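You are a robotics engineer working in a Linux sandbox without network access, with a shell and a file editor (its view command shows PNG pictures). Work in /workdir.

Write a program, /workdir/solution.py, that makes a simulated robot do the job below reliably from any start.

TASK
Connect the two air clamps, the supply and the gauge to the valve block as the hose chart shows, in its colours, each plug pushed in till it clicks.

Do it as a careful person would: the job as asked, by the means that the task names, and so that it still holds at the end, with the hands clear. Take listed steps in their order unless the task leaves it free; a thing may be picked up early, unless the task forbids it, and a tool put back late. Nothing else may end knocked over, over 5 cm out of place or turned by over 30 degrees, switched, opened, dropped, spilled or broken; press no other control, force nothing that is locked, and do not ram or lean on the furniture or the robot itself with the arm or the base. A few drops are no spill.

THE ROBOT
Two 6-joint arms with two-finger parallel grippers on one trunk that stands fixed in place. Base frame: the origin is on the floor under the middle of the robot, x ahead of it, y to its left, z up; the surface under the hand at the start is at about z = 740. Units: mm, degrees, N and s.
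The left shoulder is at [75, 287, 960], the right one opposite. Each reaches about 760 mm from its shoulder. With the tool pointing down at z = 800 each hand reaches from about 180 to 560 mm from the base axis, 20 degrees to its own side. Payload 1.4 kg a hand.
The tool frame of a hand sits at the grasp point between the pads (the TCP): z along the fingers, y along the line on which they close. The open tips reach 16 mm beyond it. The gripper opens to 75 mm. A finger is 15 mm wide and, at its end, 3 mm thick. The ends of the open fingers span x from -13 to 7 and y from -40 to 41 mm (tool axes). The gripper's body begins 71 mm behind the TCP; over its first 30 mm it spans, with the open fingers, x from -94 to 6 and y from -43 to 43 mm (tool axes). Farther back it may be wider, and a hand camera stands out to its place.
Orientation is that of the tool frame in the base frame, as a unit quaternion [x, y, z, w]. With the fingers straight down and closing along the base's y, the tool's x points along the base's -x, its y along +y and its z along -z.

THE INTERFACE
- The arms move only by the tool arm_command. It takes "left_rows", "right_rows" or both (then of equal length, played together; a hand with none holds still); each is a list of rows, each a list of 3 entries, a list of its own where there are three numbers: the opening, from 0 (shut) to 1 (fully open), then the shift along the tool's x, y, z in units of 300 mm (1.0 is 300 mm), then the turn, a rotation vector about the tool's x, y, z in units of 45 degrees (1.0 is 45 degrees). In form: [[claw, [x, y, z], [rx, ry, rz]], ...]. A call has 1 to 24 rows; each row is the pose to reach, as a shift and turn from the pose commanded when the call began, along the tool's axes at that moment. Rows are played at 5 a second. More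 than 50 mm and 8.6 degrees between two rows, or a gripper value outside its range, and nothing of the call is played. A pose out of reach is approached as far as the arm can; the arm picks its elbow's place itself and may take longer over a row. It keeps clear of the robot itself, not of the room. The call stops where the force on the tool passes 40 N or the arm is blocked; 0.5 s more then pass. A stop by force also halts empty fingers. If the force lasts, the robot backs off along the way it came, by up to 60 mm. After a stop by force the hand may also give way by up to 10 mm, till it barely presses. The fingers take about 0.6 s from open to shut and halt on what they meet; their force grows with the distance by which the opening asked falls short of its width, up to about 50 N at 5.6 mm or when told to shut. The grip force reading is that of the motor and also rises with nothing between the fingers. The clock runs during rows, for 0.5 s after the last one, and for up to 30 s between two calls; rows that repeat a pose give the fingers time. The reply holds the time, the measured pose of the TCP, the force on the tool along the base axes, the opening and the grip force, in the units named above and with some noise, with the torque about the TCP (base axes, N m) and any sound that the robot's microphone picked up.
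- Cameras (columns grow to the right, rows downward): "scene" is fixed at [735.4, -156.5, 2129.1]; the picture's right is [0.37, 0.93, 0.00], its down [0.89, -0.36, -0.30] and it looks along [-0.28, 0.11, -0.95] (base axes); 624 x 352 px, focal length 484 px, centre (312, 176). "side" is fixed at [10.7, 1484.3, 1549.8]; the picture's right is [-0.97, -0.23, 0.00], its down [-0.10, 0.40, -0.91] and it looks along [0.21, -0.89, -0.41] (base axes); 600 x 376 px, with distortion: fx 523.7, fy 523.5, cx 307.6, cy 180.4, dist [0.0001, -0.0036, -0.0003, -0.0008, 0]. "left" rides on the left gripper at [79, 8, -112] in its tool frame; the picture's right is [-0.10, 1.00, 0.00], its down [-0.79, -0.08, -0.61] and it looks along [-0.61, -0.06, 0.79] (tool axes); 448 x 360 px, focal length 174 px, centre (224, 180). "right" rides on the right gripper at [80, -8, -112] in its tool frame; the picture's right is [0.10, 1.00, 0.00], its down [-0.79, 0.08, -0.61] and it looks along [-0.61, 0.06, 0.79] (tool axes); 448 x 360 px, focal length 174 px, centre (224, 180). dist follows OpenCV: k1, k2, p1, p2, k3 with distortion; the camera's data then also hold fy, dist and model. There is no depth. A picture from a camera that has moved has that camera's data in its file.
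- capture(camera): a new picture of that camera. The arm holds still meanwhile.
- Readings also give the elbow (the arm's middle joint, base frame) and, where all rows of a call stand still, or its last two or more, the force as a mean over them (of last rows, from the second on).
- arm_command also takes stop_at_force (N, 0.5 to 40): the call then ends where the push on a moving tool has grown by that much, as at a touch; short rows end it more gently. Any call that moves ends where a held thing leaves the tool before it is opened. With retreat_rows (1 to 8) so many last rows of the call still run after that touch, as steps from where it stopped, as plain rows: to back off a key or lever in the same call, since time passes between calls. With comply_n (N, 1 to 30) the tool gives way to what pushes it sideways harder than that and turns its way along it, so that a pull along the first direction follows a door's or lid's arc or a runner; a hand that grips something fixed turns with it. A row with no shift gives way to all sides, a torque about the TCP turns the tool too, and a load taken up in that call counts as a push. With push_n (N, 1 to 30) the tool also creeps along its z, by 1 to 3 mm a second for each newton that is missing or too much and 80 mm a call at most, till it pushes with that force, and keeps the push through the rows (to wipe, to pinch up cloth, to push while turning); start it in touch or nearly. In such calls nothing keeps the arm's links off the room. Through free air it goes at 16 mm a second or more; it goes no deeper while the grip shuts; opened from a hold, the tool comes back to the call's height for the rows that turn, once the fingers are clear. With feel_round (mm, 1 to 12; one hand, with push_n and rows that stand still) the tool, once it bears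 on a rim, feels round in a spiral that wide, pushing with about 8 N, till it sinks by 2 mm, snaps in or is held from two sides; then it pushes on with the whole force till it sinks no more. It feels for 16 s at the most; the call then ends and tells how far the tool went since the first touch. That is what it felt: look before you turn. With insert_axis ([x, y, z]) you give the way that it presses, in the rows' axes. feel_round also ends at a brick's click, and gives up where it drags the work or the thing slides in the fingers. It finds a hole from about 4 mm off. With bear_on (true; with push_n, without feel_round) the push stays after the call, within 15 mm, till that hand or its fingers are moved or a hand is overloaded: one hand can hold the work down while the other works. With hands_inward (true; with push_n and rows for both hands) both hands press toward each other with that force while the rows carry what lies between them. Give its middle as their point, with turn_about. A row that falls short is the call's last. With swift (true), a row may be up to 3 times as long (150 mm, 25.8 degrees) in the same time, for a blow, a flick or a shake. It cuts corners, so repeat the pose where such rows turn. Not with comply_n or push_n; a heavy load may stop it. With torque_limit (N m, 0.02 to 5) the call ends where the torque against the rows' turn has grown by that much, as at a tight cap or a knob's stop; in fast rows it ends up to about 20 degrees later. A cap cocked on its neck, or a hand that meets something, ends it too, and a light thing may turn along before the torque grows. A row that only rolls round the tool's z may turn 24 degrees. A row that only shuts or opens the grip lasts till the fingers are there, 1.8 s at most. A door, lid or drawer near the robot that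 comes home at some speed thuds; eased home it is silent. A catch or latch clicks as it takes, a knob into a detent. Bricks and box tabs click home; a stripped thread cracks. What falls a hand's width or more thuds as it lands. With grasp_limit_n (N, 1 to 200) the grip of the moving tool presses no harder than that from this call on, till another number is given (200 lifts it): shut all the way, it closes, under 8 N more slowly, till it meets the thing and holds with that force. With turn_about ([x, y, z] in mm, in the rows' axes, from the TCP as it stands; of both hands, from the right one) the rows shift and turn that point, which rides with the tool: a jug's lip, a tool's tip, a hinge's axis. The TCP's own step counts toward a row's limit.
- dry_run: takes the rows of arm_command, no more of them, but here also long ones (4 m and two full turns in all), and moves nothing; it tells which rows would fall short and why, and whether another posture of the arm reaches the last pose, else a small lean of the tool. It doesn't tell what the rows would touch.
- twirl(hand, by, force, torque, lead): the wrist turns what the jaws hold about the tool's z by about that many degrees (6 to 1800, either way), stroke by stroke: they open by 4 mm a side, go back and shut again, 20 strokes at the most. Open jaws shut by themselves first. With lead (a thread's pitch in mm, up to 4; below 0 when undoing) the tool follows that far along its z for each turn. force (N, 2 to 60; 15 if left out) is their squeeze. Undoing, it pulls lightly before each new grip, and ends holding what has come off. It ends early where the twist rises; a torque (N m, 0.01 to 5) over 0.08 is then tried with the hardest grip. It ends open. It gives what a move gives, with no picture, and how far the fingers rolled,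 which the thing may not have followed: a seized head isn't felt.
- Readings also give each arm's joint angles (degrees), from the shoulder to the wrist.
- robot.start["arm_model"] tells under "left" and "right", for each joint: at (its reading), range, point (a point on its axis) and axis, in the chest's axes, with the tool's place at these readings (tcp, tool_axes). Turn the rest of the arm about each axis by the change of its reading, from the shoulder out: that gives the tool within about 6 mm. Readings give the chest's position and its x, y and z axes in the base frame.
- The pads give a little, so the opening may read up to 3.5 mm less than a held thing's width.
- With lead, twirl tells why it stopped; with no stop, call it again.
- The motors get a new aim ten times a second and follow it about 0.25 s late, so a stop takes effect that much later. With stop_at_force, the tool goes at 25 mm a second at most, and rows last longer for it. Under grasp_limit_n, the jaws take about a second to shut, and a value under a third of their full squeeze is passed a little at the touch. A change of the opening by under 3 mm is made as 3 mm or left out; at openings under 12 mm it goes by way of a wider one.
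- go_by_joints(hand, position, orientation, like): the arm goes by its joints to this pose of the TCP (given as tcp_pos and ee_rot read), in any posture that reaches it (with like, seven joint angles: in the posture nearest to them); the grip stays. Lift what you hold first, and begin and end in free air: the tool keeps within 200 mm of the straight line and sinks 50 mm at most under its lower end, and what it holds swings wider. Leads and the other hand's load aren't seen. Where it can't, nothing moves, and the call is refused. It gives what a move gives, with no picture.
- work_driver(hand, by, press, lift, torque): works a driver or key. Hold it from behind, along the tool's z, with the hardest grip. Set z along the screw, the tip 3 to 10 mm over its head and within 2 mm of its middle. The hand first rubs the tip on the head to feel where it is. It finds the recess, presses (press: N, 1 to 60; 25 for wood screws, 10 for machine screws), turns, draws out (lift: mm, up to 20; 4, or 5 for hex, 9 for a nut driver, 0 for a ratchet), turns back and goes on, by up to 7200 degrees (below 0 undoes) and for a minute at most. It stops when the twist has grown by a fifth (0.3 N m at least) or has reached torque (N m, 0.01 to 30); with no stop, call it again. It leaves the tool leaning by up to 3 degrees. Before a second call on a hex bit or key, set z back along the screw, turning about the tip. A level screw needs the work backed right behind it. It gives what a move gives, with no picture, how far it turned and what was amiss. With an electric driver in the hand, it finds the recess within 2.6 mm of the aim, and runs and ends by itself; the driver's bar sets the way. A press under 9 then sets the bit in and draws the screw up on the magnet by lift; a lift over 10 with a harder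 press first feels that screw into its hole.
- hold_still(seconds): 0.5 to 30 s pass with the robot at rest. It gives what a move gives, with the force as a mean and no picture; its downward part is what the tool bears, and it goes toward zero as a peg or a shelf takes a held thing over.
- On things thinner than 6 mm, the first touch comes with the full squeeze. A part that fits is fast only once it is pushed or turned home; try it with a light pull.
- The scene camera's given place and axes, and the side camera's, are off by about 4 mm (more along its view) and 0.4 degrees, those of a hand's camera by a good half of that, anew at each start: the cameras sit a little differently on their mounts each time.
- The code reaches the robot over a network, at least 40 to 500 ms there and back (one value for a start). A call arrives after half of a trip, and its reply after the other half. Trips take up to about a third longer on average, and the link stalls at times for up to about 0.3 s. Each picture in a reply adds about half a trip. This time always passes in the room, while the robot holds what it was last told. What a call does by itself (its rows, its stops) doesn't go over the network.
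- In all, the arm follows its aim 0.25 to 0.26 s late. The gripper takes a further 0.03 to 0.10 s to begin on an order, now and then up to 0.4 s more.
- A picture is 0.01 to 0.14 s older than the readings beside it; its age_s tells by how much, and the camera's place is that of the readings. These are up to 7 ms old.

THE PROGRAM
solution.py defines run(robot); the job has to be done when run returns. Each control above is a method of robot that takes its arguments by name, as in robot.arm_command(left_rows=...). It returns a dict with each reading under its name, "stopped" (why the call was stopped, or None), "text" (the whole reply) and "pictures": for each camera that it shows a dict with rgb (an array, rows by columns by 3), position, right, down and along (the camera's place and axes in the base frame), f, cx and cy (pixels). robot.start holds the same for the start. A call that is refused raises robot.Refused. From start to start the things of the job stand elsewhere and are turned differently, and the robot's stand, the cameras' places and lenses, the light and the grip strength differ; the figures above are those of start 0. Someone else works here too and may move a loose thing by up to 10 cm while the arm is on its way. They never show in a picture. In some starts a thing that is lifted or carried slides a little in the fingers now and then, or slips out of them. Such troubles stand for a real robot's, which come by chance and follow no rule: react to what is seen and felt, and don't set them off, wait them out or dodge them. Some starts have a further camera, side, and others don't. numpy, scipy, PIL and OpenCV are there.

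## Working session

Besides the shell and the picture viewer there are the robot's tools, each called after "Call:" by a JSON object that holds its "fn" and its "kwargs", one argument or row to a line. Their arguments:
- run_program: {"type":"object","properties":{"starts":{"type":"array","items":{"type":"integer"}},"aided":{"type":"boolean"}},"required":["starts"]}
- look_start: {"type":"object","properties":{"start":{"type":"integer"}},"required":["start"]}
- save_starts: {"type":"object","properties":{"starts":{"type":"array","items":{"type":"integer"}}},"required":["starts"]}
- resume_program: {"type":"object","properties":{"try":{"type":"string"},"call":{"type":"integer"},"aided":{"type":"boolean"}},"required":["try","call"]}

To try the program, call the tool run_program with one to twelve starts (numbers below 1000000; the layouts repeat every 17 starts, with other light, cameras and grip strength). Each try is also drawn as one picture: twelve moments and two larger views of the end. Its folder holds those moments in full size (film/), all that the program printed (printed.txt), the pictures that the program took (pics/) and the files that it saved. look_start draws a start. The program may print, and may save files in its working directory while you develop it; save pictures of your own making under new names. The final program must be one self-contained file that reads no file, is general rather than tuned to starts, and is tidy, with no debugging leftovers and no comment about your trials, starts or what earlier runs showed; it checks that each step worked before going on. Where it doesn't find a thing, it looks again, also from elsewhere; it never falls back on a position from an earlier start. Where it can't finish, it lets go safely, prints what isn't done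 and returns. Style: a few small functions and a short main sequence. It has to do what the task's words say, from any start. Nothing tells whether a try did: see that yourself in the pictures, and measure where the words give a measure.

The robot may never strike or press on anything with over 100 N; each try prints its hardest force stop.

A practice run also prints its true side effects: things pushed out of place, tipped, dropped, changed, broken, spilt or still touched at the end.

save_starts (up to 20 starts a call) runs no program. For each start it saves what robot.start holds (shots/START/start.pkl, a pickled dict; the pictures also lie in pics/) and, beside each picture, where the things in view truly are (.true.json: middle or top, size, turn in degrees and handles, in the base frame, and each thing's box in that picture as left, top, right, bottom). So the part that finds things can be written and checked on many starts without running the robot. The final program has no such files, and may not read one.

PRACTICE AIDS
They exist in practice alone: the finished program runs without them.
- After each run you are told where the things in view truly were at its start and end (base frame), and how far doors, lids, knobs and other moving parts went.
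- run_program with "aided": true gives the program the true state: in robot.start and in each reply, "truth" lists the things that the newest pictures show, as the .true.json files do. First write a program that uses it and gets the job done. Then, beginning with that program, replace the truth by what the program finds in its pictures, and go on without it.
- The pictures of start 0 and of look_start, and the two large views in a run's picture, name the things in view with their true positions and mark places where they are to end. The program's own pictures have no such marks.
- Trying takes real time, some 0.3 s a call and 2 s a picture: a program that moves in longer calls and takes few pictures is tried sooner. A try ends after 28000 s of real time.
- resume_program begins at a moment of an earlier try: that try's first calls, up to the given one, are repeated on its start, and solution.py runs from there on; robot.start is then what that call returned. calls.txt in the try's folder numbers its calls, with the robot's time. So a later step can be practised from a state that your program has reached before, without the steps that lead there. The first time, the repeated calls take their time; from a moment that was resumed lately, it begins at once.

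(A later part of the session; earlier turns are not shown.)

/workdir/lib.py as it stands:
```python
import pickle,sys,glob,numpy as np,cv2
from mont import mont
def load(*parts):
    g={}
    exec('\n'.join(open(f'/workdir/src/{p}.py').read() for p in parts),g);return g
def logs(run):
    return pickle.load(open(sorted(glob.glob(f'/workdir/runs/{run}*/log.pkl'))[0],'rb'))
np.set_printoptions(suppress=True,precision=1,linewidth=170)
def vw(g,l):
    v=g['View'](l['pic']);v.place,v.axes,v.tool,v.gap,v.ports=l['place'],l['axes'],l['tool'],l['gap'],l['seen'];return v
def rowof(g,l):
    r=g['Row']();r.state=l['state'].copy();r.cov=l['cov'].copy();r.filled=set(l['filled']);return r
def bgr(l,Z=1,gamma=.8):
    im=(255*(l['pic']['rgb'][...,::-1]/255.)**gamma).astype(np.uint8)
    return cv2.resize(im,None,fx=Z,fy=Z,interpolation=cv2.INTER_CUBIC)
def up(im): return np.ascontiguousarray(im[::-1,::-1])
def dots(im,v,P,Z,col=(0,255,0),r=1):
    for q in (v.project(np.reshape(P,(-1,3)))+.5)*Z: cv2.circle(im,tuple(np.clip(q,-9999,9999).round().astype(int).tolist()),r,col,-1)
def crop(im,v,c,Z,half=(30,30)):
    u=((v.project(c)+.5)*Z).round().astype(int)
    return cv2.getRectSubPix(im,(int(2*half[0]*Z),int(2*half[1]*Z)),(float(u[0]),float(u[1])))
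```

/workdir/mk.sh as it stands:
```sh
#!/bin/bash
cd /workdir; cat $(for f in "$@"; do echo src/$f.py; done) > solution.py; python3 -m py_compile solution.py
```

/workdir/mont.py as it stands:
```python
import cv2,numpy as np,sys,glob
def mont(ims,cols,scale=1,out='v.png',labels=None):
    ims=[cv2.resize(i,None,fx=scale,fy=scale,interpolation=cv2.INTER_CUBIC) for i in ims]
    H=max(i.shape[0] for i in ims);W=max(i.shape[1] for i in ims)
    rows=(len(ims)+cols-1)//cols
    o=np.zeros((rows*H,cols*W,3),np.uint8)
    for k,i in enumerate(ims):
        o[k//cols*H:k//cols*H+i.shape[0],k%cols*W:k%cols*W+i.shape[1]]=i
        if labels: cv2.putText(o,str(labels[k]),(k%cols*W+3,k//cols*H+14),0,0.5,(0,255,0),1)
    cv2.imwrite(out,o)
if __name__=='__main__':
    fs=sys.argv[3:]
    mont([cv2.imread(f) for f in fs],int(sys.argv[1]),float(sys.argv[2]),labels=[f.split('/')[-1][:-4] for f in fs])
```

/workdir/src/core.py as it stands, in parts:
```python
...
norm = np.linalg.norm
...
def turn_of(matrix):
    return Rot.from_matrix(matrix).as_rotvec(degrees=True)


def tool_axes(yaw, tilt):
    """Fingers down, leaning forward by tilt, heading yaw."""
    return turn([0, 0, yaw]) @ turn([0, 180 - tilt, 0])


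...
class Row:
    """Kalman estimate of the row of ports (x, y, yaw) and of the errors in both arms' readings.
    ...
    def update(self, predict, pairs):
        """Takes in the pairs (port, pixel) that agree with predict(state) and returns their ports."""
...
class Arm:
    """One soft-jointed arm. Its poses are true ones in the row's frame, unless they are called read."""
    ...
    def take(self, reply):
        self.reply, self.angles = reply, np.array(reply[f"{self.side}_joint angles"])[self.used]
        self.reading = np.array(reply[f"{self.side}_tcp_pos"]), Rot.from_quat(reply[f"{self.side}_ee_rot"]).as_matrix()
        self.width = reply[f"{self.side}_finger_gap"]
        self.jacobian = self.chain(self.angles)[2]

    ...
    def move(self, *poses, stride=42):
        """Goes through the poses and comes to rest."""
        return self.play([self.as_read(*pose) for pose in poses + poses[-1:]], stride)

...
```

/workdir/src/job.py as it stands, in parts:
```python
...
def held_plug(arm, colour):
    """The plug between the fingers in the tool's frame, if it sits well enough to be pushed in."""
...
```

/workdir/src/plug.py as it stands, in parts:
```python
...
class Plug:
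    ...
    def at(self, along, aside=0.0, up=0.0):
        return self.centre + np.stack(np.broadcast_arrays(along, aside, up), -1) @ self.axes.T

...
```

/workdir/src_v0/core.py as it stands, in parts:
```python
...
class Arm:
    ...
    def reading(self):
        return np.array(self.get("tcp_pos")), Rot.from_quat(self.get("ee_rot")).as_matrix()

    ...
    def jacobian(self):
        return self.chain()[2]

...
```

View /workdir/runs/026_start1/film.png

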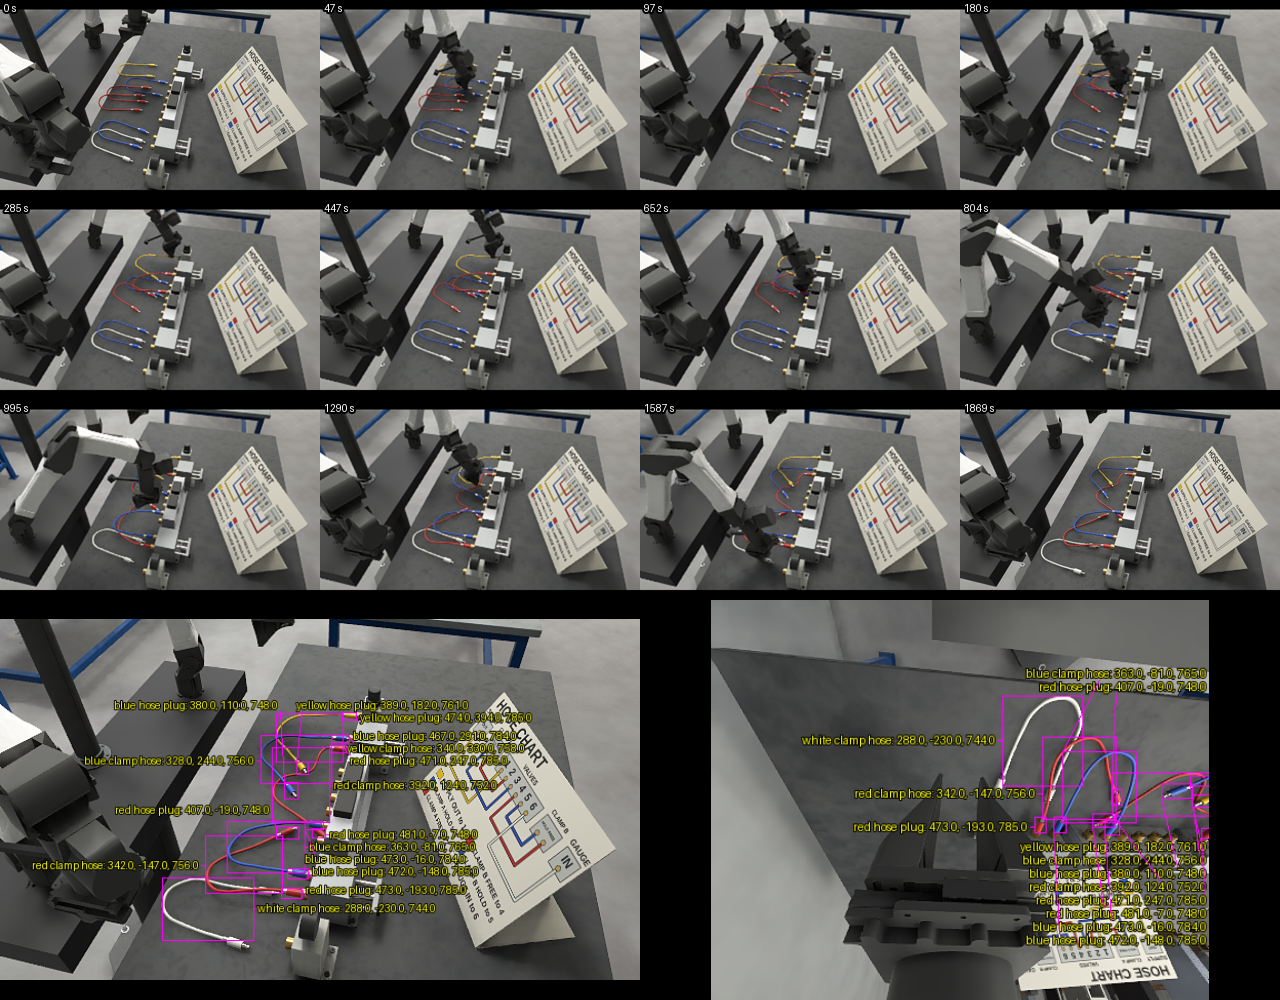

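```bash
cd /workdir && sed -n 1,75p runs/026_start1/printed.txt | cut -c1-150
```

```text
      links red [51, -42, 15, 112] [  2.9  40.0  30.4  13.3  40.0   3.6]
      links blue [77, 173, -150, -228] [  4.3  40.0  40.0  40.0  40.0   2.8]
[25] JOB left pic 10 []
      0.00 red [-120.8  112.8  747.0] y9 p-3 s0.91 -> 2
      0.15 red [-108.0   16.0  746.5] y7 p2 s0.92 -> 4
      0.30 yellow [-135.8  300.1  746.2] y7 p1 s0.86 -> 0
      0.60 blue [-47.6 173.6 746.3] y-3 p-1 s0.80 -> 1
      0.70 yellow [-124.8  203.9  746.0] y7 p1 s0.96 -> 3
      0.75 blue [-49.9  77.2 746.5] y-3 p-1 s0.82 -> 5
[29]    wob [-1.6 -0.5  1.0]
[30]  pick True [-126.1  111.2  760.0] [-0.2  4.2  9.5] w13.5 t47 pic 11
[33]   held (array([ 10.8,  -2.8, -11.4]), array([-0.0, -0.8,  0.2])) w 13.5 ports [0, 1, 3, 4, 5, 6, 7] pic 12
[34]    wob [-4.0  0.0  0.0] -> [-7.6 -1.7 -0.6] [-0.2 -0.1  0.3]
[35]    wob [-1.5  1.2  0.4] -> [-3.3 -1.2 -0.0] [-0.2  0.1  0.3]
[36]    wob [-2.0  2.0  0.5] -> [-4.0 -0.3 -0.6] [-0.2  0.4  0.1]
[37]    wob [ 5.0  2.2  0.9] -> [ 0.5 -0.3 -0.6] [-0.2  0.3  0.1]
[38]    wob [ 10.0   2.2   0.9] -> [ 4.3  0.3 -1.6] [-0.1  0.8  0.1]
[39]    ! ['heard: snap', 'stopped in row 11 (left hand): the arm was blocked; the commanded pose is now the measured']
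[39]    press 33.0 [ 19.5   0.2   1.5] [-0.4 -2.2  0.4] 13.5
[40]    press -11.0 [16.3  0.1 -0.4] [-0.1  0.2  0.1] 13.5
[42]    wob [-22.0   0.0  -3.0] -> [10.8 -2.7  1.4] [-0.6 -6.2  0.2]
[43]   held (array([ 10.8,  -2.9, -12.2]), array([ 0.0,  8.3, -0.7])) w 13.5 ports [0, 1, 3, 4, 5, 6] pic 13
[44]    wob [-4.0  0.0  0.0] -> [14.7 -0.7  0.6] [-0.3 -3.0  0.0]
[45]    wob [-8.2  0.5 -0.5] -> [14.1 -0.4  2.1] [-0.4 -4.0  0.1]
[46]    wob [-12.4   0.8  -1.9] -> [13.3 -0.6  2.8] [-0.5 -4.8  0.2]
[47]    wob [-9.6  1.2 -3.9] -> [13.2 -0.4  2.4] [-0.4 -4.6  0.3]
[48]    wob [-4.6  1.2 -3.9] -> [13.5 -0.1  2.4] [-0.4 -4.0  0.2]
[49]    press 33.0 [ 14.0   1.4   2.6] [-0.4 -3.8  0.5] 13.5
[50]    press -11.0 [ 14.8   1.7   0.9] [ 0.2 -0.8  0.4] 13.5
[50]  insert red 2 True
      links red [2, -42, 9, 60] [ 40.0   5.9  27.1  20.2   2.8  40.0]
      links blue [174, 76, -151, -230] [ 10.5  40.0  40.0  40.0  40.0   2.6]
[58] JOB left pic 16 [2]
      0.15 red [-94.8   9.7 746.8] y-35 p0 s0.90 -> 4
      0.30 yellow [-135.2  300.2  746.1] y7 p0 s0.87 -> 0
      0.75 blue [-47.1  76.7 746.4] y-7 p-2 s0.79 -> 5
      1.66 blue [-41.7 174.4 746.1] y-6 p-0 s0.80 -> 1
      3.30 yellow [-124.1  204.0  746.2] y7 p1 s0.97 -> 3
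[67]    wob [ 3.7  4.3  0.2]
[68]    wob [ 4.7  3.9  0.3]
[69]  pick True [-101.7   16.9  760.2] [  1.2   0.8 -35.3] w13.5 t128 pic 19
[72]   held (array([ 13.7,  -3.2, -13.2]), array([ 0.0, -0.9, -1.1])) w 13.5 ports [1, 3, 6, 7, 8, 9] pic 20
[73]    wob [-4.0  0.0  0.0] -> [-1.2  0.9  2.0] [ 0.0 -0.9 -0.0]
[74]    wob [-6.0 -0.6 -1.4] -> [-1.8  0.2  0.5] [ 0.3 -0.8 -0.1]
[75]    wob [-7.6 -0.8 -1.7] -> [-3.5  0.4 -0.9] [ 0.3 -0.5 -0.1]
[76]    wob [-0.9 -1.0 -1.1] -> [ 0.1  0.9 -0.7] [ 0.5 -0.5  0.1]
[77]    wob [ 4.1 -1.0 -1.1] -> [ 5.2 -0.2 -0.3] [ 0.3 -0.5  0.2]
[78]    ! ['stopped in row 12 (left hand): the arm was blocked; the commanded pose is now the measured']
[78]    press 33.0 [ 7.6  0.8  1.2] [ 0.1 -0.9  0.4] 13.5
[79]    press -11.0 [-0.3  5.4 -3.9] [ 1.1  1.3  0.2] 13.5
[81]    wob [-22.0   0.0  -3.0] -> [-18.1   6.9  -7.6] [ 1.5 -0.2  0.3]
[82]   held (array([ 12.8,  -2.6, -13.5]), array([-0.0, -0.8, -1.2])) w 13.5 ports [1, 5, 6, 7, 8] pic 21
[83]    wob [-4.0  0.0  0.0] -> [ 0.2  4.4  3.6] [ 0.5 -1.8  0.7]
[84]    wob [-6.9 -3.1 -2.5] -> [ 0.3  1.5  0.6] [ 0.8 -1.5  0.5]
[85]    wob [-9.9 -4.2 -3.0] -> [-2.8  2.5 -1.5] [ 0.9 -1.1  0.4]
[86]    wob [-3.7 -5.9 -1.9] -> [ 1.9  0.4  1.4] [ 0.7 -1.5  0.4]
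[87]    wob [ 1.3 -5.9 -1.9] -> [ 4.8  0.8  0.2] [ 0.9 -1.1  0.6]
[88]    ! ['stopped in row 12 (left hand): the arm was blocked; the commanded pose is now the measured']
[88]    press 33.0 [ 7.3  2.0  1.8] [ 0.8 -1.5  0.9] 13.5
[89]    press -11.0 [-0.6 -0.2 -6.1] [ 0.9  1.2 -0.1] 13.5
[91]    wob [-22.0   0.0  -3.0] -> [-18.3   7.5  -8.6] [ 1.4 -0.0  0.1]
[92]   held (array([ 11.4,  -2.6, -13.0]), array([ 0.0, -0.6, -1.4])) w 13.5 ports [1, 3, 4, 5, 6, 7, 8] pic 22
[93]    wob [-4.0  0.0  0.0] -> [ 0.3  4.8  3.5] [ 0.5 -1.7  0.8]
[94]    wob [-7.0 -3.4 -2.5] -> [-0.4  2.7  1.1] [ 0.5 -1.4  0.5]
[95]    wob [-9.5 -5.2 -3.2] -> [-1.4  0.9  0.9] [ 0.8 -1.5  0.4]
[96]    wob [-4.4 -5.9 -3.8] -> [ 1.0  0.8 -1.1] [ 0.8 -1.3  0.5]
[97]    wob [ 0.6 -5.9 -3.8] -> [ 3.9  0.6 -1.3] [ 0.9 -1.0  0.6]
[98]    ! ['stopped in row 12 (left hand): the arm was blocked; the commanded pose is now the measured']
[98]    press 33.0 [ 14.3   0.4   1.7] [ 0.1 -3.0  1.2] 13.5
[99]    press -11.0 [12.2 -0.0  0.3] [ 1.2 -0.3  0.4] 13.5
[99]  insert red 4 True
      links red [-41, 63, 23] [  2.9  40.0  40.0]
      links blue [77, 174, -152, -229] [ 15.5  40.0  40.0  40.0  40.0   3.1]
[107] JOB left pic 25 [2, 4]
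      0.30 yellow [-133.9  299.6  746.4] y7 p-0 s0.88 -> 0
```

```bash
cd /workdir && sed -n 168,355p runs/026_start1/printed.txt | cut -c1-130
```

```text
      links blue [77, 173, -151, -229] [ 15.7  40.0  40.0  40.0  40.0   2.8]
[224] JOB left pic 44 [2, 4]
      1.30 yellow [-99.7 342.5 745.6] y8 p-1 s0.73 -> 0
      1.63 blue [-41.4 173.8 746.3] y-6 p1 s0.77 -> 1
      4.38 yellow [-86.5 215.4 746.2] y-5 p1 s0.84 -> 3
      4.75 blue [-47.6  77.0 747.3] y-8 p-1 s0.89 -> 5
[232]    wob [ 2.0 -2.0  0.8]
[233]    wob [ 4.7 -1.4  0.1]
[234]  pick True [-105.2  340.3  758.6] [-0.7  0.6  8.2] w13.5 t486 pic 47
[237]   held (array([  7.4,  -2.8, -11.8]), array([ 0.0,  0.2, -1.4])) w 13.5 ports [0, 1, 3] pic 48
[238]    wob [-4.0  0.0  0.0] -> [-0.8  0.3  2.5] [-0.0 -0.9 -0.4]
[239]    wob [-6.2 -0.2 -1.7] -> [-1.6 -0.4  0.9] [-0.1 -0.7 -0.1]
[240]    wob [-7.9  0.0 -2.3] -> [-3.3 -0.4 -0.4] [-0.1 -0.6  0.0]
[241]    wob [-1.4  0.3 -2.1] -> [ 0.9 -0.4 -1.0] [-0.2 -0.6 -0.1]
[242]    wob [ 3.6  0.3 -2.1] -> [ 4.3 -0.3 -1.6] [-0.2 -0.3 -0.1]
[243]    ! ['stopped in row 11 (left hand): the arm was blocked; the commanded pose is now the measured']
[243]    press 33.0 [14.3 -1.0 -1.6] [ 0.3 -2.4 -0.6] 13.5
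[244]    press -11.0 [ 4.1 -1.3 -7.0] [-0.6  2.5 -0.1] 13.5
[246]    wob [-22.0   0.0  -3.0] -> [-19.1  -2.9  -5.8] [-0.7  0.4  0.3]
[247]   held (array([  9.3,  -3.3, -12.3]), array([ 0.0, -0.7, -0.6])) w 13.5 ports [0, 1, 3] pic 49
[248]    wob [-4.0  0.0  0.0] -> [ 0.4 -1.3  4.7] [-0.1 -1.2  0.4]
[249]    wob [-7.1  0.9 -3.3] -> [-2.0 -1.2  0.7] [-0.4 -0.7  0.2]
[250]    wob [-8.5  1.8 -3.8] -> [-2.8 -0.9  0.4] [-0.4 -0.7  0.1]
[251]    wob [-2.3  2.4 -4.0] -> [ 0.1 -0.0 -0.6] [-0.4 -0.8  0.1]
[252]    wob [ 2.7  2.4 -4.0] -> [ 4.1 -0.1 -1.7] [-0.5 -0.4  0.1]
[253]    ! ['heard: snap', 'stopped in row 11 (left hand): the arm was blocked; the commanded pose is now the measured']
[253]    press 33.0 [20.9 -2.2  0.4] [-0.3 -4.0 -0.9] 13.5
[254]    press -11.0 [17.7 -0.9 -1.6] [-1.1  0.1 -0.4] 13.5
[255]    ! ['heard: pop']
[256]    wob [-22.0   0.0  -3.0] -> [-22.2  -5.0  -5.9] [-1.1  0.9  0.2]
[257]   held (array([  6.6,  -2.8, -11.6]), array([-0.0,  4.5, -0.9])) w 13.5 ports [0, 1, 3] pic 50
[258]    wob [-4.0  0.0  0.0] -> [-3.7 -0.8  2.1] [ 0.1  0.5 -0.2]
[259]    wob [-4.2  0.6 -1.5] -> [-4.3 -1.3  1.0] [-0.1  0.7 -0.0]
[260]    wob [-4.0  1.5 -2.1] -> [-4.7 -1.3  0.1] [-0.4  0.7 -0.1]
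[261]    wob [ 3.4  2.3 -2.2] -> [ 1.2 -0.2 -1.0] [-0.2  0.5 -0.2]
[262]    wob [ 8.4  2.3 -2.2] -> [ 2.2 -1.0 -1.8] [-0.6  1.1 -0.3]
[264]    wob [-22.0   0.0  -3.0] -> [-25.8  -3.5  -8.3] [-0.9  1.6  0.4]
[265]   held (array([  7.2,  -2.8, -11.9]), array([-0.0,  4.7, -0.7])) w 13.5 ports [0, 1, 3] pic 51
[266]    wob [-4.0  0.0  0.0] -> [-6.4  1.0  1.3] [-0.1  0.2  0.3]
[267]    wob [-2.3 -0.7 -0.9] -> [-4.1 -0.5 -0.6] [-0.1  0.3  0.0]
[268]    wob [ 4.7 -0.4 -0.5] -> [ 2.3 -0.5  0.9] [-0.2  0.3  0.0]
[269]    wob [ 9.7 -0.4 -0.5] -> [ 4.5 -1.2 -1.6] [-0.4  1.0  0.1]
[270]    ! ['heard: snap', 'stopped in row 12 (left hand): the arm was blocked; the commanded pose is now the measured']
[270]    press 33.0 [18.7 -1.5 -0.4] [-0.0 -1.3 -0.5] 13.5
[271]    press -11.0 [16.2 -1.2 -1.9] [-0.2 -0.1 -0.3] 13.5
[271]  insert yellow 0 True
      links red [-40, 63, 54] [  3.0  40.0  40.0]
      links blue [77, 173, -151, -230] [ 14.9  40.0  40.0  40.0  40.0   2.5]
[279] JOB left pic 54 [0, 2, 4]
      1.62 blue [-41.5 173.9 746.2] y-6 p-1 s0.75 -> 1
      2.25 yellow [-68.9 204.3 746.7] y-26 p-1 s0.83 -> 3
      4.74 blue [-47.8  77.4 747.7] y-8 p-1 s0.88 -> 5
[283]    wob [-2.3 -4.0  3.6]
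[284]    wob [-3.0 -5.3  3.0]
[285]  pick True [-46.9 171.3 761.2] [-0.6 -0.3 -6.6] w13.3 t601 pic 55
[288]   held (array([ 13.9,  -2.7, -14.1]), array([ 0.0, -0.8,  1.8])) w 13.3 ports [3, 5, 6] pic 56
[289]    wob [-4.0  0.0  0.0] -> [-1.9 -3.5  3.0] [-0.7 -1.2  0.3]
[290]    wob [-5.4  2.4 -2.1] -> [-2.2 -1.7  1.1] [-0.5 -0.9  0.1]
[291]    wob [-6.7  3.6 -2.9] -> [-2.7 -0.4  0.1] [-0.5 -0.8  0.1]
[292]    wob [-0.6  3.9 -3.0] -> [ 0.1 -0.2 -1.2] [-0.5 -0.7  0.1]
[293]    wob [ 4.4  3.9 -3.0] -> [ 3.8  0.4 -0.9] [-0.5 -0.5  0.1]
[294]    ! ['stopped in row 11 (left hand): the arm was blocked; the commanded pose is now the measured']
[294]    press 33.0 [ 13.8   1.0   2.1] [-0.5 -2.9  0.3] 13.3
[295]    press -11.0 [11.5  1.3 -0.5] [-0.5  0.3  0.3] 13.3
[295]  insert blue 1 True
      links red [-39, 67, 54] [  2.6  40.0  40.0]
      links blue [1, -150, 85, 226, -233] [ 40.0   8.7  38.4  40.0  40.0  40.0   3.1  19.1  40.0  40.0]
[303] JOB left pic 59 [0, 1, 2, 4]
      1.89 blue [-13.2  85.1 747.3] y-17 p0 s0.67 -> 5
      4.65 yellow [-70.0 204.3 746.9] y-25 p-0 s0.71 -> 3
[312]    wob [-4.2 12.0  4.1]
[313]    wob [-7.8 16.4  6.5]
[313]  pick False [-26.7 100.7 762.6] [  2.6   2.5 -16.1] w28.1 t655 pic 62
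      links red [-39, 67, 53, 22] [  2.8  40.0  40.0  40.0  40.0  28.6]
      links blue [1, -150, 87, 226, -230] [ 40.0   3.8  40.0  40.0  40.0  40.0   2.7  40.0  40.0  40.0]
[321] JOB left pic 65 [0, 1, 2, 4]
      2.29 blue [-12.3  87.2 746.8] y-16 p1 s0.68 -> 5
      4.65 yellow [-69.8 204.6 746.7] y-25 p-1 s0.73 -> 3
[325]    wob [-5.7  9.3  2.2]
[326]    wob [-10.2  13.2   3.4]
[326]  pick False [-27.4  99.8 760.8] [  2.3   2.8 -15.6] w28.3 t676 pic 66
      links red [-39, 59, 72, 36] [ 40.0   2.3  40.0  40.0  23.2  40.0]
      links blue [1, -151, 88, 226, -231] [ 40.0   3.9  39.5  40.0  40.0  40.0   2.7  15.3  40.0  40.0]
[334] JOB left pic 69 [0, 1, 2, 4]
      2.72 blue [-13.8  88.5 747.2] y-16 p0 s0.65 -> 5
      4.65 yellow [-69.7 204.5 746.6] y-25 p-0 s0.68 -> 3
[338]    wob [-0.5  5.8 12.6]
[339]    wob [-1.2  8.8 16.0]
[339]  pick False [-23.4  96.4 770.9] [  2.0   1.3 -15.0] w28.3 t698 pic 70
      links blue [1, -229, -148, 94] [ 40.0  40.0   3.5   2.7  40.0  40.0]
[348] JOB right pic 73 [0, 1, 2, 4]
      0.00 blue [ -66.4 -229.7  747.7] y-5 p-1 s0.88 -> 9
      0.15 blue [ -58.2 -148.6  747.4] y-12 p-1 s0.69 -> 7
      0.30 white [ -82.3 -292.9  748.4] y-13 p-2 s0.87 -> 11
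      0.45 white [ -60.9 -198.4  748.8] y-9 p0 s0.85 -> 8
      0.60 red [-125.6  -36.8  748.0] y-35 p2 s0.87 -> 10
[352]    wob [-6.1 -5.0 -4.0]
[353]    wob [-3.7 -5.4 -5.4]
[354]  pick True [ -77.9 -229.6  758.1] [-0.7  2.4 -5.7] w13.3 t724 pic 74
[357]   held (array([ 16.2,   1.6, -11.1]), array([ 0.0, -3.8, -0.2])) w 13.3 ports [5, 6, 7, 8, 9, 10, 11] pic 75
[358]    wob [-4.0  0.0  0.0] -> [-4.4 -4.9 -4.2] [-0.7 -0.1 -0.9]
[359]    wob [-3.7  3.4  3.0] -> [-3.6 -2.4 -3.5] [-0.9  0.1 -0.7]
[360]    wob [-4.0  5.2  5.4] -> [-5.0 -2.0 -3.1] [-1.1  0.6 -0.5]
[361]    wob [ 3.7  6.5  7.6] -> [ 2.6  0.8  2.0] [-0.8 -0.0 -0.5]
[362]    wob [ 8.7  6.5  7.6] -> [ 5.9  1.2  1.6] [-0.9  0.4 -0.7]
[363]    ! ['stopped in row 11 (right hand): the arm was blocked; the commanded pose is now the measure']
[363]    press 33.0 [ 8.5  0.1  3.5] [-0.9 -0.0 -0.7] 13.3
[364]    press -11.0 [ 0.9  4.4  1.1] [-0.6  1.5  0.2] 13.3
[366]    wob [-22.0   0.0  -3.0] -> [-19.9  -2.1 -10.1] [-0.6  0.5 -0.4]
[367]   held (array([11.6,  1.1, -9.3]), array([ 0.0, -2.4, -0.1])) w 13.3 ports [5, 6, 7, 8, 9, 11] pic 76
[368]    wob [-4.0  0.0  0.0] -> [-4.7 -0.4  0.9] [-0.1 -0.4 -0.6]
[369]    wob [-3.5  0.3 -0.7] -> [-1.4 -0.6  0.0] [-0.1 -0.4 -0.7]
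[370]    wob [-5.4  0.7 -0.7] -> [-1.9  0.1 -0.4] [-0.1 -0.5 -0.6]
[371]    wob [ 0.2  0.7 -0.4] -> [ 0.8 -0.1  0.1] [-0.1 -0.5 -0.6]
[372]    wob [ 5.2  0.7 -0.4] -> [ 3.5 -1.1 -0.8] [-0.2 -0.0 -0.6]
[373]    ! ['heard: snap', 'stopped in row 11 (right hand): the arm was blocked; the commanded pose is now the measure']
[373]    press 33.0 [19.0 -1.6  2.2] [ 0.5 -3.0 -1.2] 13.5
[374]    press -11.0 [15.6 -1.5  0.6] [-0.5 -0.0 -0.7] 13.5
[376]    wob [-22.0   0.0  -3.0] -> [10.8  1.9 -1.2] [ 1.4 -6.4 -1.7]
[377]   held (array([ 16.5,   1.8, -11.7]), array([-0.0,  3.3,  0.5])) w 13.5 ports [6, 7, 8, 10, 11] pic 77
[378]    wob [-4.0  0.0  0.0] -> [18.9  0.4 -1.5] [ 1.1 -4.1 -1.4]
[379]    wob [-8.2 -0.2  1.0] -> [18.4  0.6 -0.1] [ 1.1 -4.8 -1.5]
[380]    wob [-12.4  -0.7   1.1] -> [ 17.5   0.5   0.5] [ 1.3 -5.5 -1.7]
[381]    wob [-9.6 -1.0  0.8] -> [ 17.4   0.2   0.6] [ 1.3 -5.3 -1.7]
[382]    wob [-4.6 -1.0  0.8] -> [ 17.9   0.2   1.1] [ 1.3 -4.8 -1.4]
[383]    press 33.0 [18.4 -0.2  2.5] [ 1.3 -4.7 -1.4] 13.5
[384]    press -11.0 [20.1 -2.4  1.1] [-0.3 -1.0 -0.8] 13.5
[384]  insert blue 9 True
      links blue [1, 9, -114, 94] [ 40.0  40.0   4.8   6.0  40.0  40.0]
[392] JOB right pic 80 [0, 1, 2, 4, 9]
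      0.15 blue [ -29.8 -114.8  748.0] y-1 p-0 s0.74 -> 7
      0.30 white [ -82.1 -292.4  748.4] y-13 p-1 s0.86 -> 11
      0.60 red [-125.4  -36.7  747.6] y-35 p2 s0.90 -> 10
      4.37 white [ -60.6 -198.1  748.6] y-9 p-0 s0.86 -> 8
[396]    wob [ 3.0 -1.5  3.3]
[397]    wob [ 4.4 -1.5  2.3]
[398]  pick True [ -38.9 -115.0  760.4] [-0.3  0.8 -1.8] w13.5 t824 pic 81
[401]   held (array([ 12.1,   1.1, -12.8]), array([-0.0, -1.0,  0.9])) w 13.5 ports [3, 5, 8, 10] pic 82
[402]    wob [-4.0  0.0  0.0] -> [ 0.6 -1.3  2.3] [-0.0 -1.1 -1.1]
[403]    wob [-7.2  0.9 -1.6] -> [-0.4 -0.5  1.6] [-0.1 -1.1 -1.0]
[404]    wob [-9.8  1.2 -2.8] -> [-2.3 -0.8  0.1] [-0.2 -0.9 -0.9]
[405]    wob [-4.0  1.8 -2.8] -> [-0.7 -1.0  0.4] [-0.1 -0.9 -0.8]
[406]    wob [ 1.0  1.8 -2.8] -> [ 4.3  1.2 -1.0] [-0.2 -0.9 -0.9]
[407]    ! ['heard: snap']
[407]    press 33.0 [ 15.2   2.0   0.8] [ 0.9 -2.4 -1.0] 13.5
[408]    press -11.0 [ 16.5   0.5   0.6] [-0.1 -0.8 -0.7] 13.5
[408]  insert blue 7 True
      links blue [1, 94, 299] [  4.6  40.0  40.0]
[416] JOB right pic 85 [0, 1, 2, 4, 7, 9]
      0.30 white [ -82.2 -291.9  748.2] y-14 p-2 s0.87 -> 11
      1.31 red [-125.0  -37.0  748.5] y-33 p-1 s0.88 -> 10
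      5.43 white [ -59.1 -198.4  746.4] y-10 p-3 s0.74 -> 8
[420]    wob [ 0.9  0.3  0.6]
[421]  pick False [ -96.3 -287.3  769.6] [  0.7   3.5 -13.3] w0.0 t871 pic 86
      links blue [1, 93, 304] [  6.1  40.0  40.0]
[429] JOB right pic 89 [0, 1, 2, 4, 7, 9]
      0.80 white [ -81.6 -293.4  748.4] y-12 p-1 s0.85 -> 11
      1.31 red [-125.2  -37.0  747.9] y-35 p2 s0.88 -> 10
      5.38 white [ -60.3 -198.2  748.0] y-9 p-1 s0.76 -> 8
[433]    wob [ 2.4  0.4  1.5]
[434]    wob [ 3.2 -0.2  0.8]
[435]  pick False [ -93.2 -286.3  769.9] [  1.2   2.2 -12.4] w0.0 t894 pic 90
      links blue [1, 94, 303] [  6.6  40.0  40.0]
[443] JOB right pic 93 [0, 1, 2, 4, 7, 9]
      1.30 white [ -80.9 -294.9  748.2] y-12 p-2 s0.87 -> 11
      1.32 red [-125.7  -37.6  749.2] y-33 p-2 s0.91 -> 10
      5.38 white [ -60.4 -198.3  747.7] y-10 p-1 s0.75 -> 8
[447]    wob [ 1.7  0.3  1.4]
[448]    wob [ 2.3  0.1  0.1]
[449]  pick False [ -94.2 -289.9  769.7] [  0.4   2.2 -11.7] w0.0 t916 pic 94
[457] JOB right pic 97 [0, 1, 2, 4, 7, 9]
      1.33 red [-124.5  -37.3  748.0] y-35 p2 s0.87 -> 10
      1.80 white [ -76.7 -294.2  747.8] y-13 p-2 s0.85 -> 11
      5.39 white [ -59.7 -197.9  747.5] y-11 p-1 s0.78 -> 8
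[461]    wob [ 6.0  0.5  0.9]
[462]    wob [ 7.6 -0.8 -1.0]
[463]  pick True [-132.6  -32.2  760.9] [  0.4   0.2 -34.6] w13.3 t940 pic 98
[466]   held (array([ 10.4,   1.5, -11.9]), array([-0.0,  0.6, -1.4])) w 13.3 ports [5, 6, 8, 10, 11] pic 99
[467]    wob [-4.0  0.0  0.0] -> [-3.9  0.2  0.5] [ 0.3 -0.7 -1.1]
[468]    wob [ 2.9 -0.1 -0.4] -> [ 2.6 -0.2 -0.9] [ 0.1 -0.4 -0.9]
[469]    wob [ 7.9 -0.1 -0.4] -> [ 4.3  0.1 -1.3] [-0.0  0.3 -0.9]
[470]    ! ['heard: snap', 'stopped in row 11 (right hand): the arm was blocked; the commanded pose is now the measure']
[470]    press 33.0 [17.4 -0.2  1.3] [ 0.6 -2.5 -1.2] 13.5
[471]    press -11.0 [ 15.7   0.3   0.6] [ 0.2 -0.1 -0.7] 13.5
[471]  insert red 10 True
      links red [10, -3, 64] [ 40.0   9.4  40.0]
      links blue [1, 95, 303] [  6.2  40.0  40.0]
[479] JOB right pic 102 [0, 1, 2, 4, 7, 9, 10]
```

```bash
cd /workdir
cat > src/e5.py <<'E'

def main(robot):
    row=Row();row.state[:3]=[490,0,0]
    arms=[Arm(robot,s,row) for s in('right','left')]
    for a in arms: a.move((np.array([-90,a.sign*200,830.]),tool_axes(0,30)))
    for a in arms: a.move((np.array([-80,a.sign*200,800.]),tool_axes(0,30)))
    J={a.side:a.jacobian.copy() for a in arms}
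    def go(seq):
        k={}
        for a in arms:
            R=a.aim[1];k[a.side+'_rows']=[[a.gap/75,list(R.T@(J[a.side]@q)[:3]/300),list(R.T@(J[a.side]@q)[3:]/45)] for q in seq]
        r=robot.arm_command(**k)
        for a in arms: a.take(r)
        return np.array([np.r_[a.reading[0]-a.aim[0],turn_of(a.reading[1]@a.aim[1].T)] for a in arms])
    def q(e): return np.array([np.linalg.solve(J[a.side],x) for a,x in zip(arms,e)])
    PL=Arm.PLAY
    np.set_printoptions(precision=2)
    up=go([PL*s for s in(1.5,3,3,2.5,2,1.5,1,.5,0,0)]);dn=go([-PL*s for s in(1.5,3,3,2.5,2,1.5,1,.5,0,0)])
    print('play',q(up-dn)/2);c=(up+dn)/2;print('centre',c[:,:3],q(c))
    np.set_printoptions(precision=1)
    rng=np.random.default_rng(0)
    def dying(A,n,h,end=0):
        return [PL*A*(-1)**k*(1-(1-end)*k/n) for k in range(n) for _ in range(h)]+[PL*0]
    V={'1.8x10':dying(1.8,10,1),'2.6x10':dying(2.6,10,1),'2.6x18':dying(2.6,18,1),'2.4x18e.3':dying(2.4,18,1,.3),'1.6x9h2e.4':dying(1.6,9,2,.4)}
    for name,seq in V.items():
        E=[]
        for rep in range(2):
            s=rng.choice([-1,1],6)*abs(PL)*2
            for sg in(1,-1): E.append(go([sg*s*.5,sg*s,sg*s,0*s]+seq)-c)
        E=np.array(E)
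        print(name,'mean',E.mean(0)[:,:3].ravel(),'sd',E.std(0)[:,:3].ravel(),'qsd',np.array([q(e) for e in E]).std(0).max(0)/abs(PL))
E
./mk.sh core plug job dbg e5
```

```text
(no output)
```

Call:
{"fn": "run_program", "kwargs": {
  "starts": [1,2,5]
}}

```text
start 1: the program ran to its end; ended at 106 s after 26 calls; force stops 0; side effects: none; picture: runs/027_start1/film.png
truly, at the start (base frame, mm): yellow clamp hose middle [247.0, 288.0, 744.0]; yellow hose plug middle [354.0, 349.0, 747.0], turned -83.0 degrees; yellow hose plug middle [365.0, 254.0, 747.0], turned -83.0 degrees; blue clamp hose middle [327.0, 181.0, 744.0]; blue hose plug middle [442.0, 223.0, 747.0], turned -93.0 degrees; blue hose plug middle [437.0, 127.0, 747.0], turned -93.0 degrees; red clamp hose middle [262.0, 101.0, 746.0]; red hose plug middle [369.0, 163.0, 748.0], turned -81.0 degrees; red hose plug middle [379.0, 66.0, 747.0], turned -84.0 degrees; red clamp hose middle [249.0, 36.0, 746.0]; red hose plug middle [352.0, 102.0, 747.0], turned -79.0 degrees; red hose plug middle [368.0, 9.0, 747.0], turned -81.0 degrees; blue clamp hose middle [313.0, -124.0, 746.0]; blue hose plug middle [429.0, -99.0, 747.0], turned -102.0 degrees; blue hose plug middle [421.0, -179.0, 747.0], turned -95.0 degrees; white clamp hose middle [305.0, -174.0, 744.0]
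truly, at the end (base frame, mm): yellow clamp hose middle [247.0, 288.0, 744.0]; yellow hose plug middle [354.0, 349.0, 747.0], turned -83.0 degrees; yellow hose plug middle [365.0, 254.0, 747.0], turned -83.0 degrees; blue clamp hose middle [327.0, 181.0, 744.0]; blue hose plug middle [442.0, 223.0, 747.0], turned -93.0 degrees; blue hose plug middle [437.0, 127.0, 747.0], turned -93.0 degrees; red clamp hose middle [262.0, 101.0, 746.0]; red hose plug middle [369.0, 163.0, 748.0], turned -81.0 degrees; red hose plug middle [379.0, 66.0, 747.0], turned -84.0 degrees; red clamp hose middle [249.0, 36.0, 746.0]; red hose plug middle [352.0, 102.0, 747.0], turned -79.0 degrees; red hose plug middle [368.0, 9.0, 747.0], turned -81.0 degrees; blue clamp hose middle [313.0, -124.0, 746.0]; blue hose plug middle [429.0, -99.0, 747.0], turned -102.0 degrees; blue hose plug middle [421.0, -179.0, 747.0], turned -95.0 degrees; white clamp hose middle [305.0, -174.0, 744.0]
play [[ 0.32  1.17 -0.93  0.83  0.74  0.69]
 [ 0.23  1.18 -0.92  0.99  0.62  0.60]]
centre [[-1.10 -1.15 -2.30]
 [-1.45  0.45 -1.30]] [[-0.10  0.31  0.11 -0.06  0.05  0.04]
 [-0.05  0.01  0.32 -0.20 -0.11  0.05]]
1.8x10 mean [ 0.6  0.6  0.3  1.1 -0.1 -0.7] sd [ 2.1  0.2  4.0  1.7  0.5  3.3] qsd [ 0.2  0.5  0.2  0.2  0.4  0.6]
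2.6x10 mean [ 0.2  0.6 -1.0  0.1 -0.3 -1.7] sd [ 1.2  0.5  1.4  1.1  0.8  1.6] qsd [ 0.2  0.2  0.1  0.2  0.3  0.3]
2.6x18 mean [-0.2  0.7 -0.8  0.8 -0.1 -1.2] sd [ 0.4  0.8  1.4  1.0  0.8  1.8] qsd [ 0.2  0.2  0.2  0.3  0.1  0.4]
2.4x18e.3 mean [ 0.4  0.9 -0.2 -0.1  0.2 -1.2] sd [ 1.6  0.5  2.1  1.6  0.4  2.1] qsd [ 0.1  0.3  0.1  0.1  0.2  0.4]
1.6x9h2e.4 mean [-1.2  0.2  0.1 -0.6  0.0 -0.4] sd [ 0.3  0.3  0.6  0.5  0.3  0.5] qsd [ 0.2  0.1  0.1  0.2  0.1  0.1]
FILLED [] cpu 0

start 2: the program ran to its end; ended at 112 s after 26 calls; force stops 0; side effects: none; picture: runs/027_start2/film.png
truly, at the start (base frame, mm): yellow clamp hose middle [321.0, 307.0, 746.0]; yellow hose plug middle [386.0, 410.0, 747.0], turned -55.0 degrees; yellow hose plug middle [439.0, 336.0, 747.0], turned -52.0 degrees; blue clamp hose middle [260.0, 247.0, 744.0]; blue hose plug middle [381.0, 251.0, 748.0], turned -112.0 degrees; blue hose plug middle [349.0, 160.0, 747.0], turned -112.0 degrees; red clamp hose middle [257.0, -43.0, 746.0]; red hose plug middle [360.0, 15.0, 747.0], turned -83.0 degrees; red hose plug middle [376.0, -66.0, 748.0], turned -80.0 degrees; red clamp hose middle [337.0, -81.0, 744.0]; red hose plug middle [449.0, -30.0, 747.0], turned -89.0 degrees; red hose plug middle [451.0, -126.0, 747.0], turned -89.0 degrees; blue clamp hose middle [275.0, -258.0, 744.0]; blue hose plug middle [348.0, -159.0, 747.0], turned -60.0 degrees; blue hose plug middle [397.0, -242.0, 747.0], turned -60.0 degrees; white clamp hose middle [317.0, -392.0, 744.0]
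truly, at the end (base frame, mm): yellow clamp hose middle [321.0, 307.0, 746.0]; yellow hose plug middle [386.0, 410.0, 747.0], turned -55.0 degrees; yellow hose plug middle [439.0, 336.0, 747.0], turned -52.0 degrees; blue clamp hose middle [260.0, 247.0, 744.0]; blue hose plug middle [381.0, 251.0, 748.0], turned -112.0 degrees; blue hose plug middle [349.0, 160.0, 747.0], turned -112.0 degrees; red clamp hose middle [257.0, -43.0, 746.0]; red hose plug middle [360.0, 15.0, 747.0], turned -83.0 degrees; red hose plug middle [376.0, -66.0, 748.0], turned -80.0 degrees; red clamp hose middle [337.0, -81.0, 744.0]; red hose plug middle [449.0, -30.0, 747.0], turned -89.0 degrees; red hose plug middle [451.0, -126.0, 747.0], turned -89.0 degrees; blue clamp hose middle [275.0, -258.0, 744.0]; blue hose plug middle [348.0, -159.0, 747.0], turned -60.0 degrees; blue hose plug middle [397.0, -242.0, 747.0], turned -60.0 degrees; white clamp hose middle [317.0, -392.0, 744.0]
play [[ 0.15  1.14 -0.91  0.92  0.52  0.65]
 [ 0.35  1.22 -0.81  0.78  0.88  0.46]]
centre [[-1.55  0.65 -1.50]
 [-1.70  0.00 -1.25]] [[ 0.17  0.19  0.03  0.14  0.03  0.14]
 [ 0.08  0.06  0.17  0.06 -0.05 -0.12]]
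1.8x10 mean [ 1.4 -1.1 -0.6  1.4  0.6 -0.8] sd [ 2.3  0.3  4.1  1.9  0.5  3.5] qsd [ 0.2  0.5  0.3  0.3  0.5  0.5]
2.6x10 mean [ 0.7 -1.1 -1.3  1.2  0.4 -1.2] sd [ 1.0  0.8  1.3  1.9  0.5  2.3] qsd [ 0.3  0.2  0.2  0.2  0.2  0.2]
2.6x18 mean [ 0.6 -1.3 -1.0  0.3  1.1 -2.1] sd [ 0.6  0.6  0.7  1.2  1.0  0.9] qsd [ 0.3  0.2  0.3  0.2  0.2  0.2]
2.4x18e.3 mean [ 0.7 -1.8 -1.3  0.8  0.5 -1.5] sd [ 1.0  0.6  2.3  1.5  0.3  2.0] qsd [ 0.4  0.3  0.1  0.2  0.2  0.3]
1.6x9h2e.4 mean [-0.8 -0.7 -0.6  0.4  0.3 -0.1] sd [ 0.6  0.3  0.9  0.7  0.4  0.5] qsd [ 0.2  0.1  0.2  0.3  0.1  0.1]
FILLED [] cpu 1

start 5: the program ran to its end; ended at 112 s after 26 calls; force stops 0; side effects: none; picture: runs/027_start5/film.png
truly, at the start (base frame, mm): yellow clamp hose middle [294.0, 291.0, 744.0]; yellow hose plug middle [372.0, 385.0, 747.0], turned -63.0 degrees; yellow hose plug middle [416.0, 300.0, 747.0], turned -63.0 degrees; blue clamp hose middle [297.0, 151.0, 746.0]; blue hose plug middle [422.0, 161.0, 747.0], turned -110.0 degrees; blue hose plug middle [376.0, 48.0, 748.0], turned -122.0 degrees; red clamp hose middle [317.0, 55.0, 744.0]; red hose plug middle [424.0, 113.0, 747.0], turned -87.0 degrees; red hose plug middle [435.0, 13.0, 747.0], turned -87.0 degrees; red clamp hose middle [315.0, -52.0, 744.0]; red hose plug middle [436.0, -26.0, 747.0], turned -100.0 degrees; red hose plug middle [415.0, -120.0, 747.0], turned -101.0 degrees; blue clamp hose middle [254.0, -197.0, 744.0]; blue hose plug middle [376.0, -183.0, 747.0], turned -106.0 degrees; blue hose plug middle [349.0, -275.0, 747.0], turned -106.0 degrees; white clamp hose middle [365.0, -443.0, 744.0]
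truly, at the end (base frame, mm): yellow clamp hose middle [294.0, 291.0, 744.0]; yellow hose plug middle [372.0, 385.0, 747.0], turned -63.0 degrees; yellow hose plug middle [416.0, 300.0, 747.0], turned -63.0 degrees; blue clamp hose middle [297.0, 151.0, 746.0]; blue hose plug middle [422.0, 161.0, 747.0], turned -110.0 degrees; blue hose plug middle [376.0, 48.0, 748.0], turned -122.0 degrees; red clamp hose middle [317.0, 55.0, 744.0]; red hose plug middle [424.0, 113.0, 747.0], turned -87.0 degrees; red hose plug middle [435.0, 13.0, 747.0], turned -87.0 degrees; red clamp hose middle [315.0, -52.0, 744.0]; red hose plug middle [436.0, -26.0, 747.0], turned -100.0 degrees; red hose plug middle [415.0, -120.0, 747.0], turned -101.0 degrees; blue clamp hose middle [254.0, -197.0, 744.0]; blue hose plug middle [376.0, -183.0, 747.0], turned -106.0 degrees; blue hose plug middle [349.0, -275.0, 747.0], turned -106.0 degrees; white clamp hose middle [365.0, -443.0, 744.0]
play [[ 0.26  1.13 -0.73  0.83  0.84  0.68]
 [ 0.34  1.23 -0.91  0.85  0.82  0.65]]
centre [[-1.85 -0.75 -1.35]
 [-1.95  0.90 -2.30]] [[ 0.04  0.07  0.16  0.17  0.12 -0.02]
 [-0.04  0.27  0.10  0.18  0.04  0.17]]
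1.8x10 mean [ 1.4  0.3 -0.1  0.2 -0.1  0.1] sd [ 1.8  0.1  3.4  2.5  0.6  3.6] qsd [ 0.3  0.4  0.4  0.4  0.4  0.5]
2.6x10 mean [ 1.2  0.5 -1.0  0.0 -0.0 -1.0] sd [ 2.2  0.8  2.5  0.8  0.7  0.9] qsd [ 0.2  0.3  0.1  0.3  0.2  0.4]
2.6x18 mean [ 0.4 -0.4 -1.6  0.2  0.1 -0.0] sd [ 0.6  0.4  0.9  0.9  0.9  1.2] qsd [ 0.2  0.2  0.2  0.2  0.2  0.5]
2.4x18e.3 mean [ 0.8  0.0 -1.2  0.1 -0.4 -0.7] sd [ 1.6  0.7  1.5  1.0  0.3  1.4] qsd [ 0.2  0.2  0.1  0.2  0.2  0.3]
1.6x9h2e.4 mean [ 0.6  0.3  0.2 -0.1 -0.6  0.5] sd [ 0.4  0.2  0.7  0.4  0.4  0.9] qsd [ 0.2  0.2  0.1  0.1  0.1  0.2]
FILLED [] cpu 1
```

```bash
cd /workdir && cat > t1.py <<'E'
from lib import *
g=load('core','plug','job');globals().update({k:v for k,v in g.items() if not k.startswith('__')})
L=logs('026')
print([ (t['name'] if 'name' in t else t) for t in L[12]['truth']][:3], L[12]['truth'][0])
class A:
    pass
for i,l in enumerate(L):
    if l['tag']!='held_plug': continue
    v=vw(g,l);a=A();a.look=lambda:v;a.width=l['gap']
    T=[t for t in l['truth'] if 'plug' in t['name']]
    p,R=v.tool
    O=np.array([485,49,0])
    if not T: continue
    t=min(T,key=lambda t:norm(np.array(t['middle'])-O-p))
    c=t['name'].split()[0]
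    h=held_plug(a,c)
    if h is None: print(i,l['call'],None);continue
    e=p+R@h.at(2.)
    print(i,l['call'],l['side'],c,'est',e,'true-est',np.array(t['middle'])-O-e,l['seen'],l['state'][:3])
E
python3 t1.py
```

```text
['yellow clamp hose', 'yellow hose plug', 'yellow hose plug'] {'name': 'yellow clamp hose', 'centre': [247.0, 288.0, 744.0], 'corners': [[341.0, 251.0, 747.0], [330.0, 346.0, 747.0], [186.0, 314.0, 743.0], [198.0, 244.0, 743.0]], 'top_z': 747.0}Traceback (most recent call last):
  File "/workdir/t1.py", line 14, in <module>
    t=min(T,key=lambda t:norm(np.array(t['middle'])-O-p))
  File "/workdir/t1.py", line 14, in <lambda>
    t=min(T,key=lambda t:norm(np.array(t['middle'])-O-p))
                                       ~^^^^^^^^^^
KeyError: 'middle'
```

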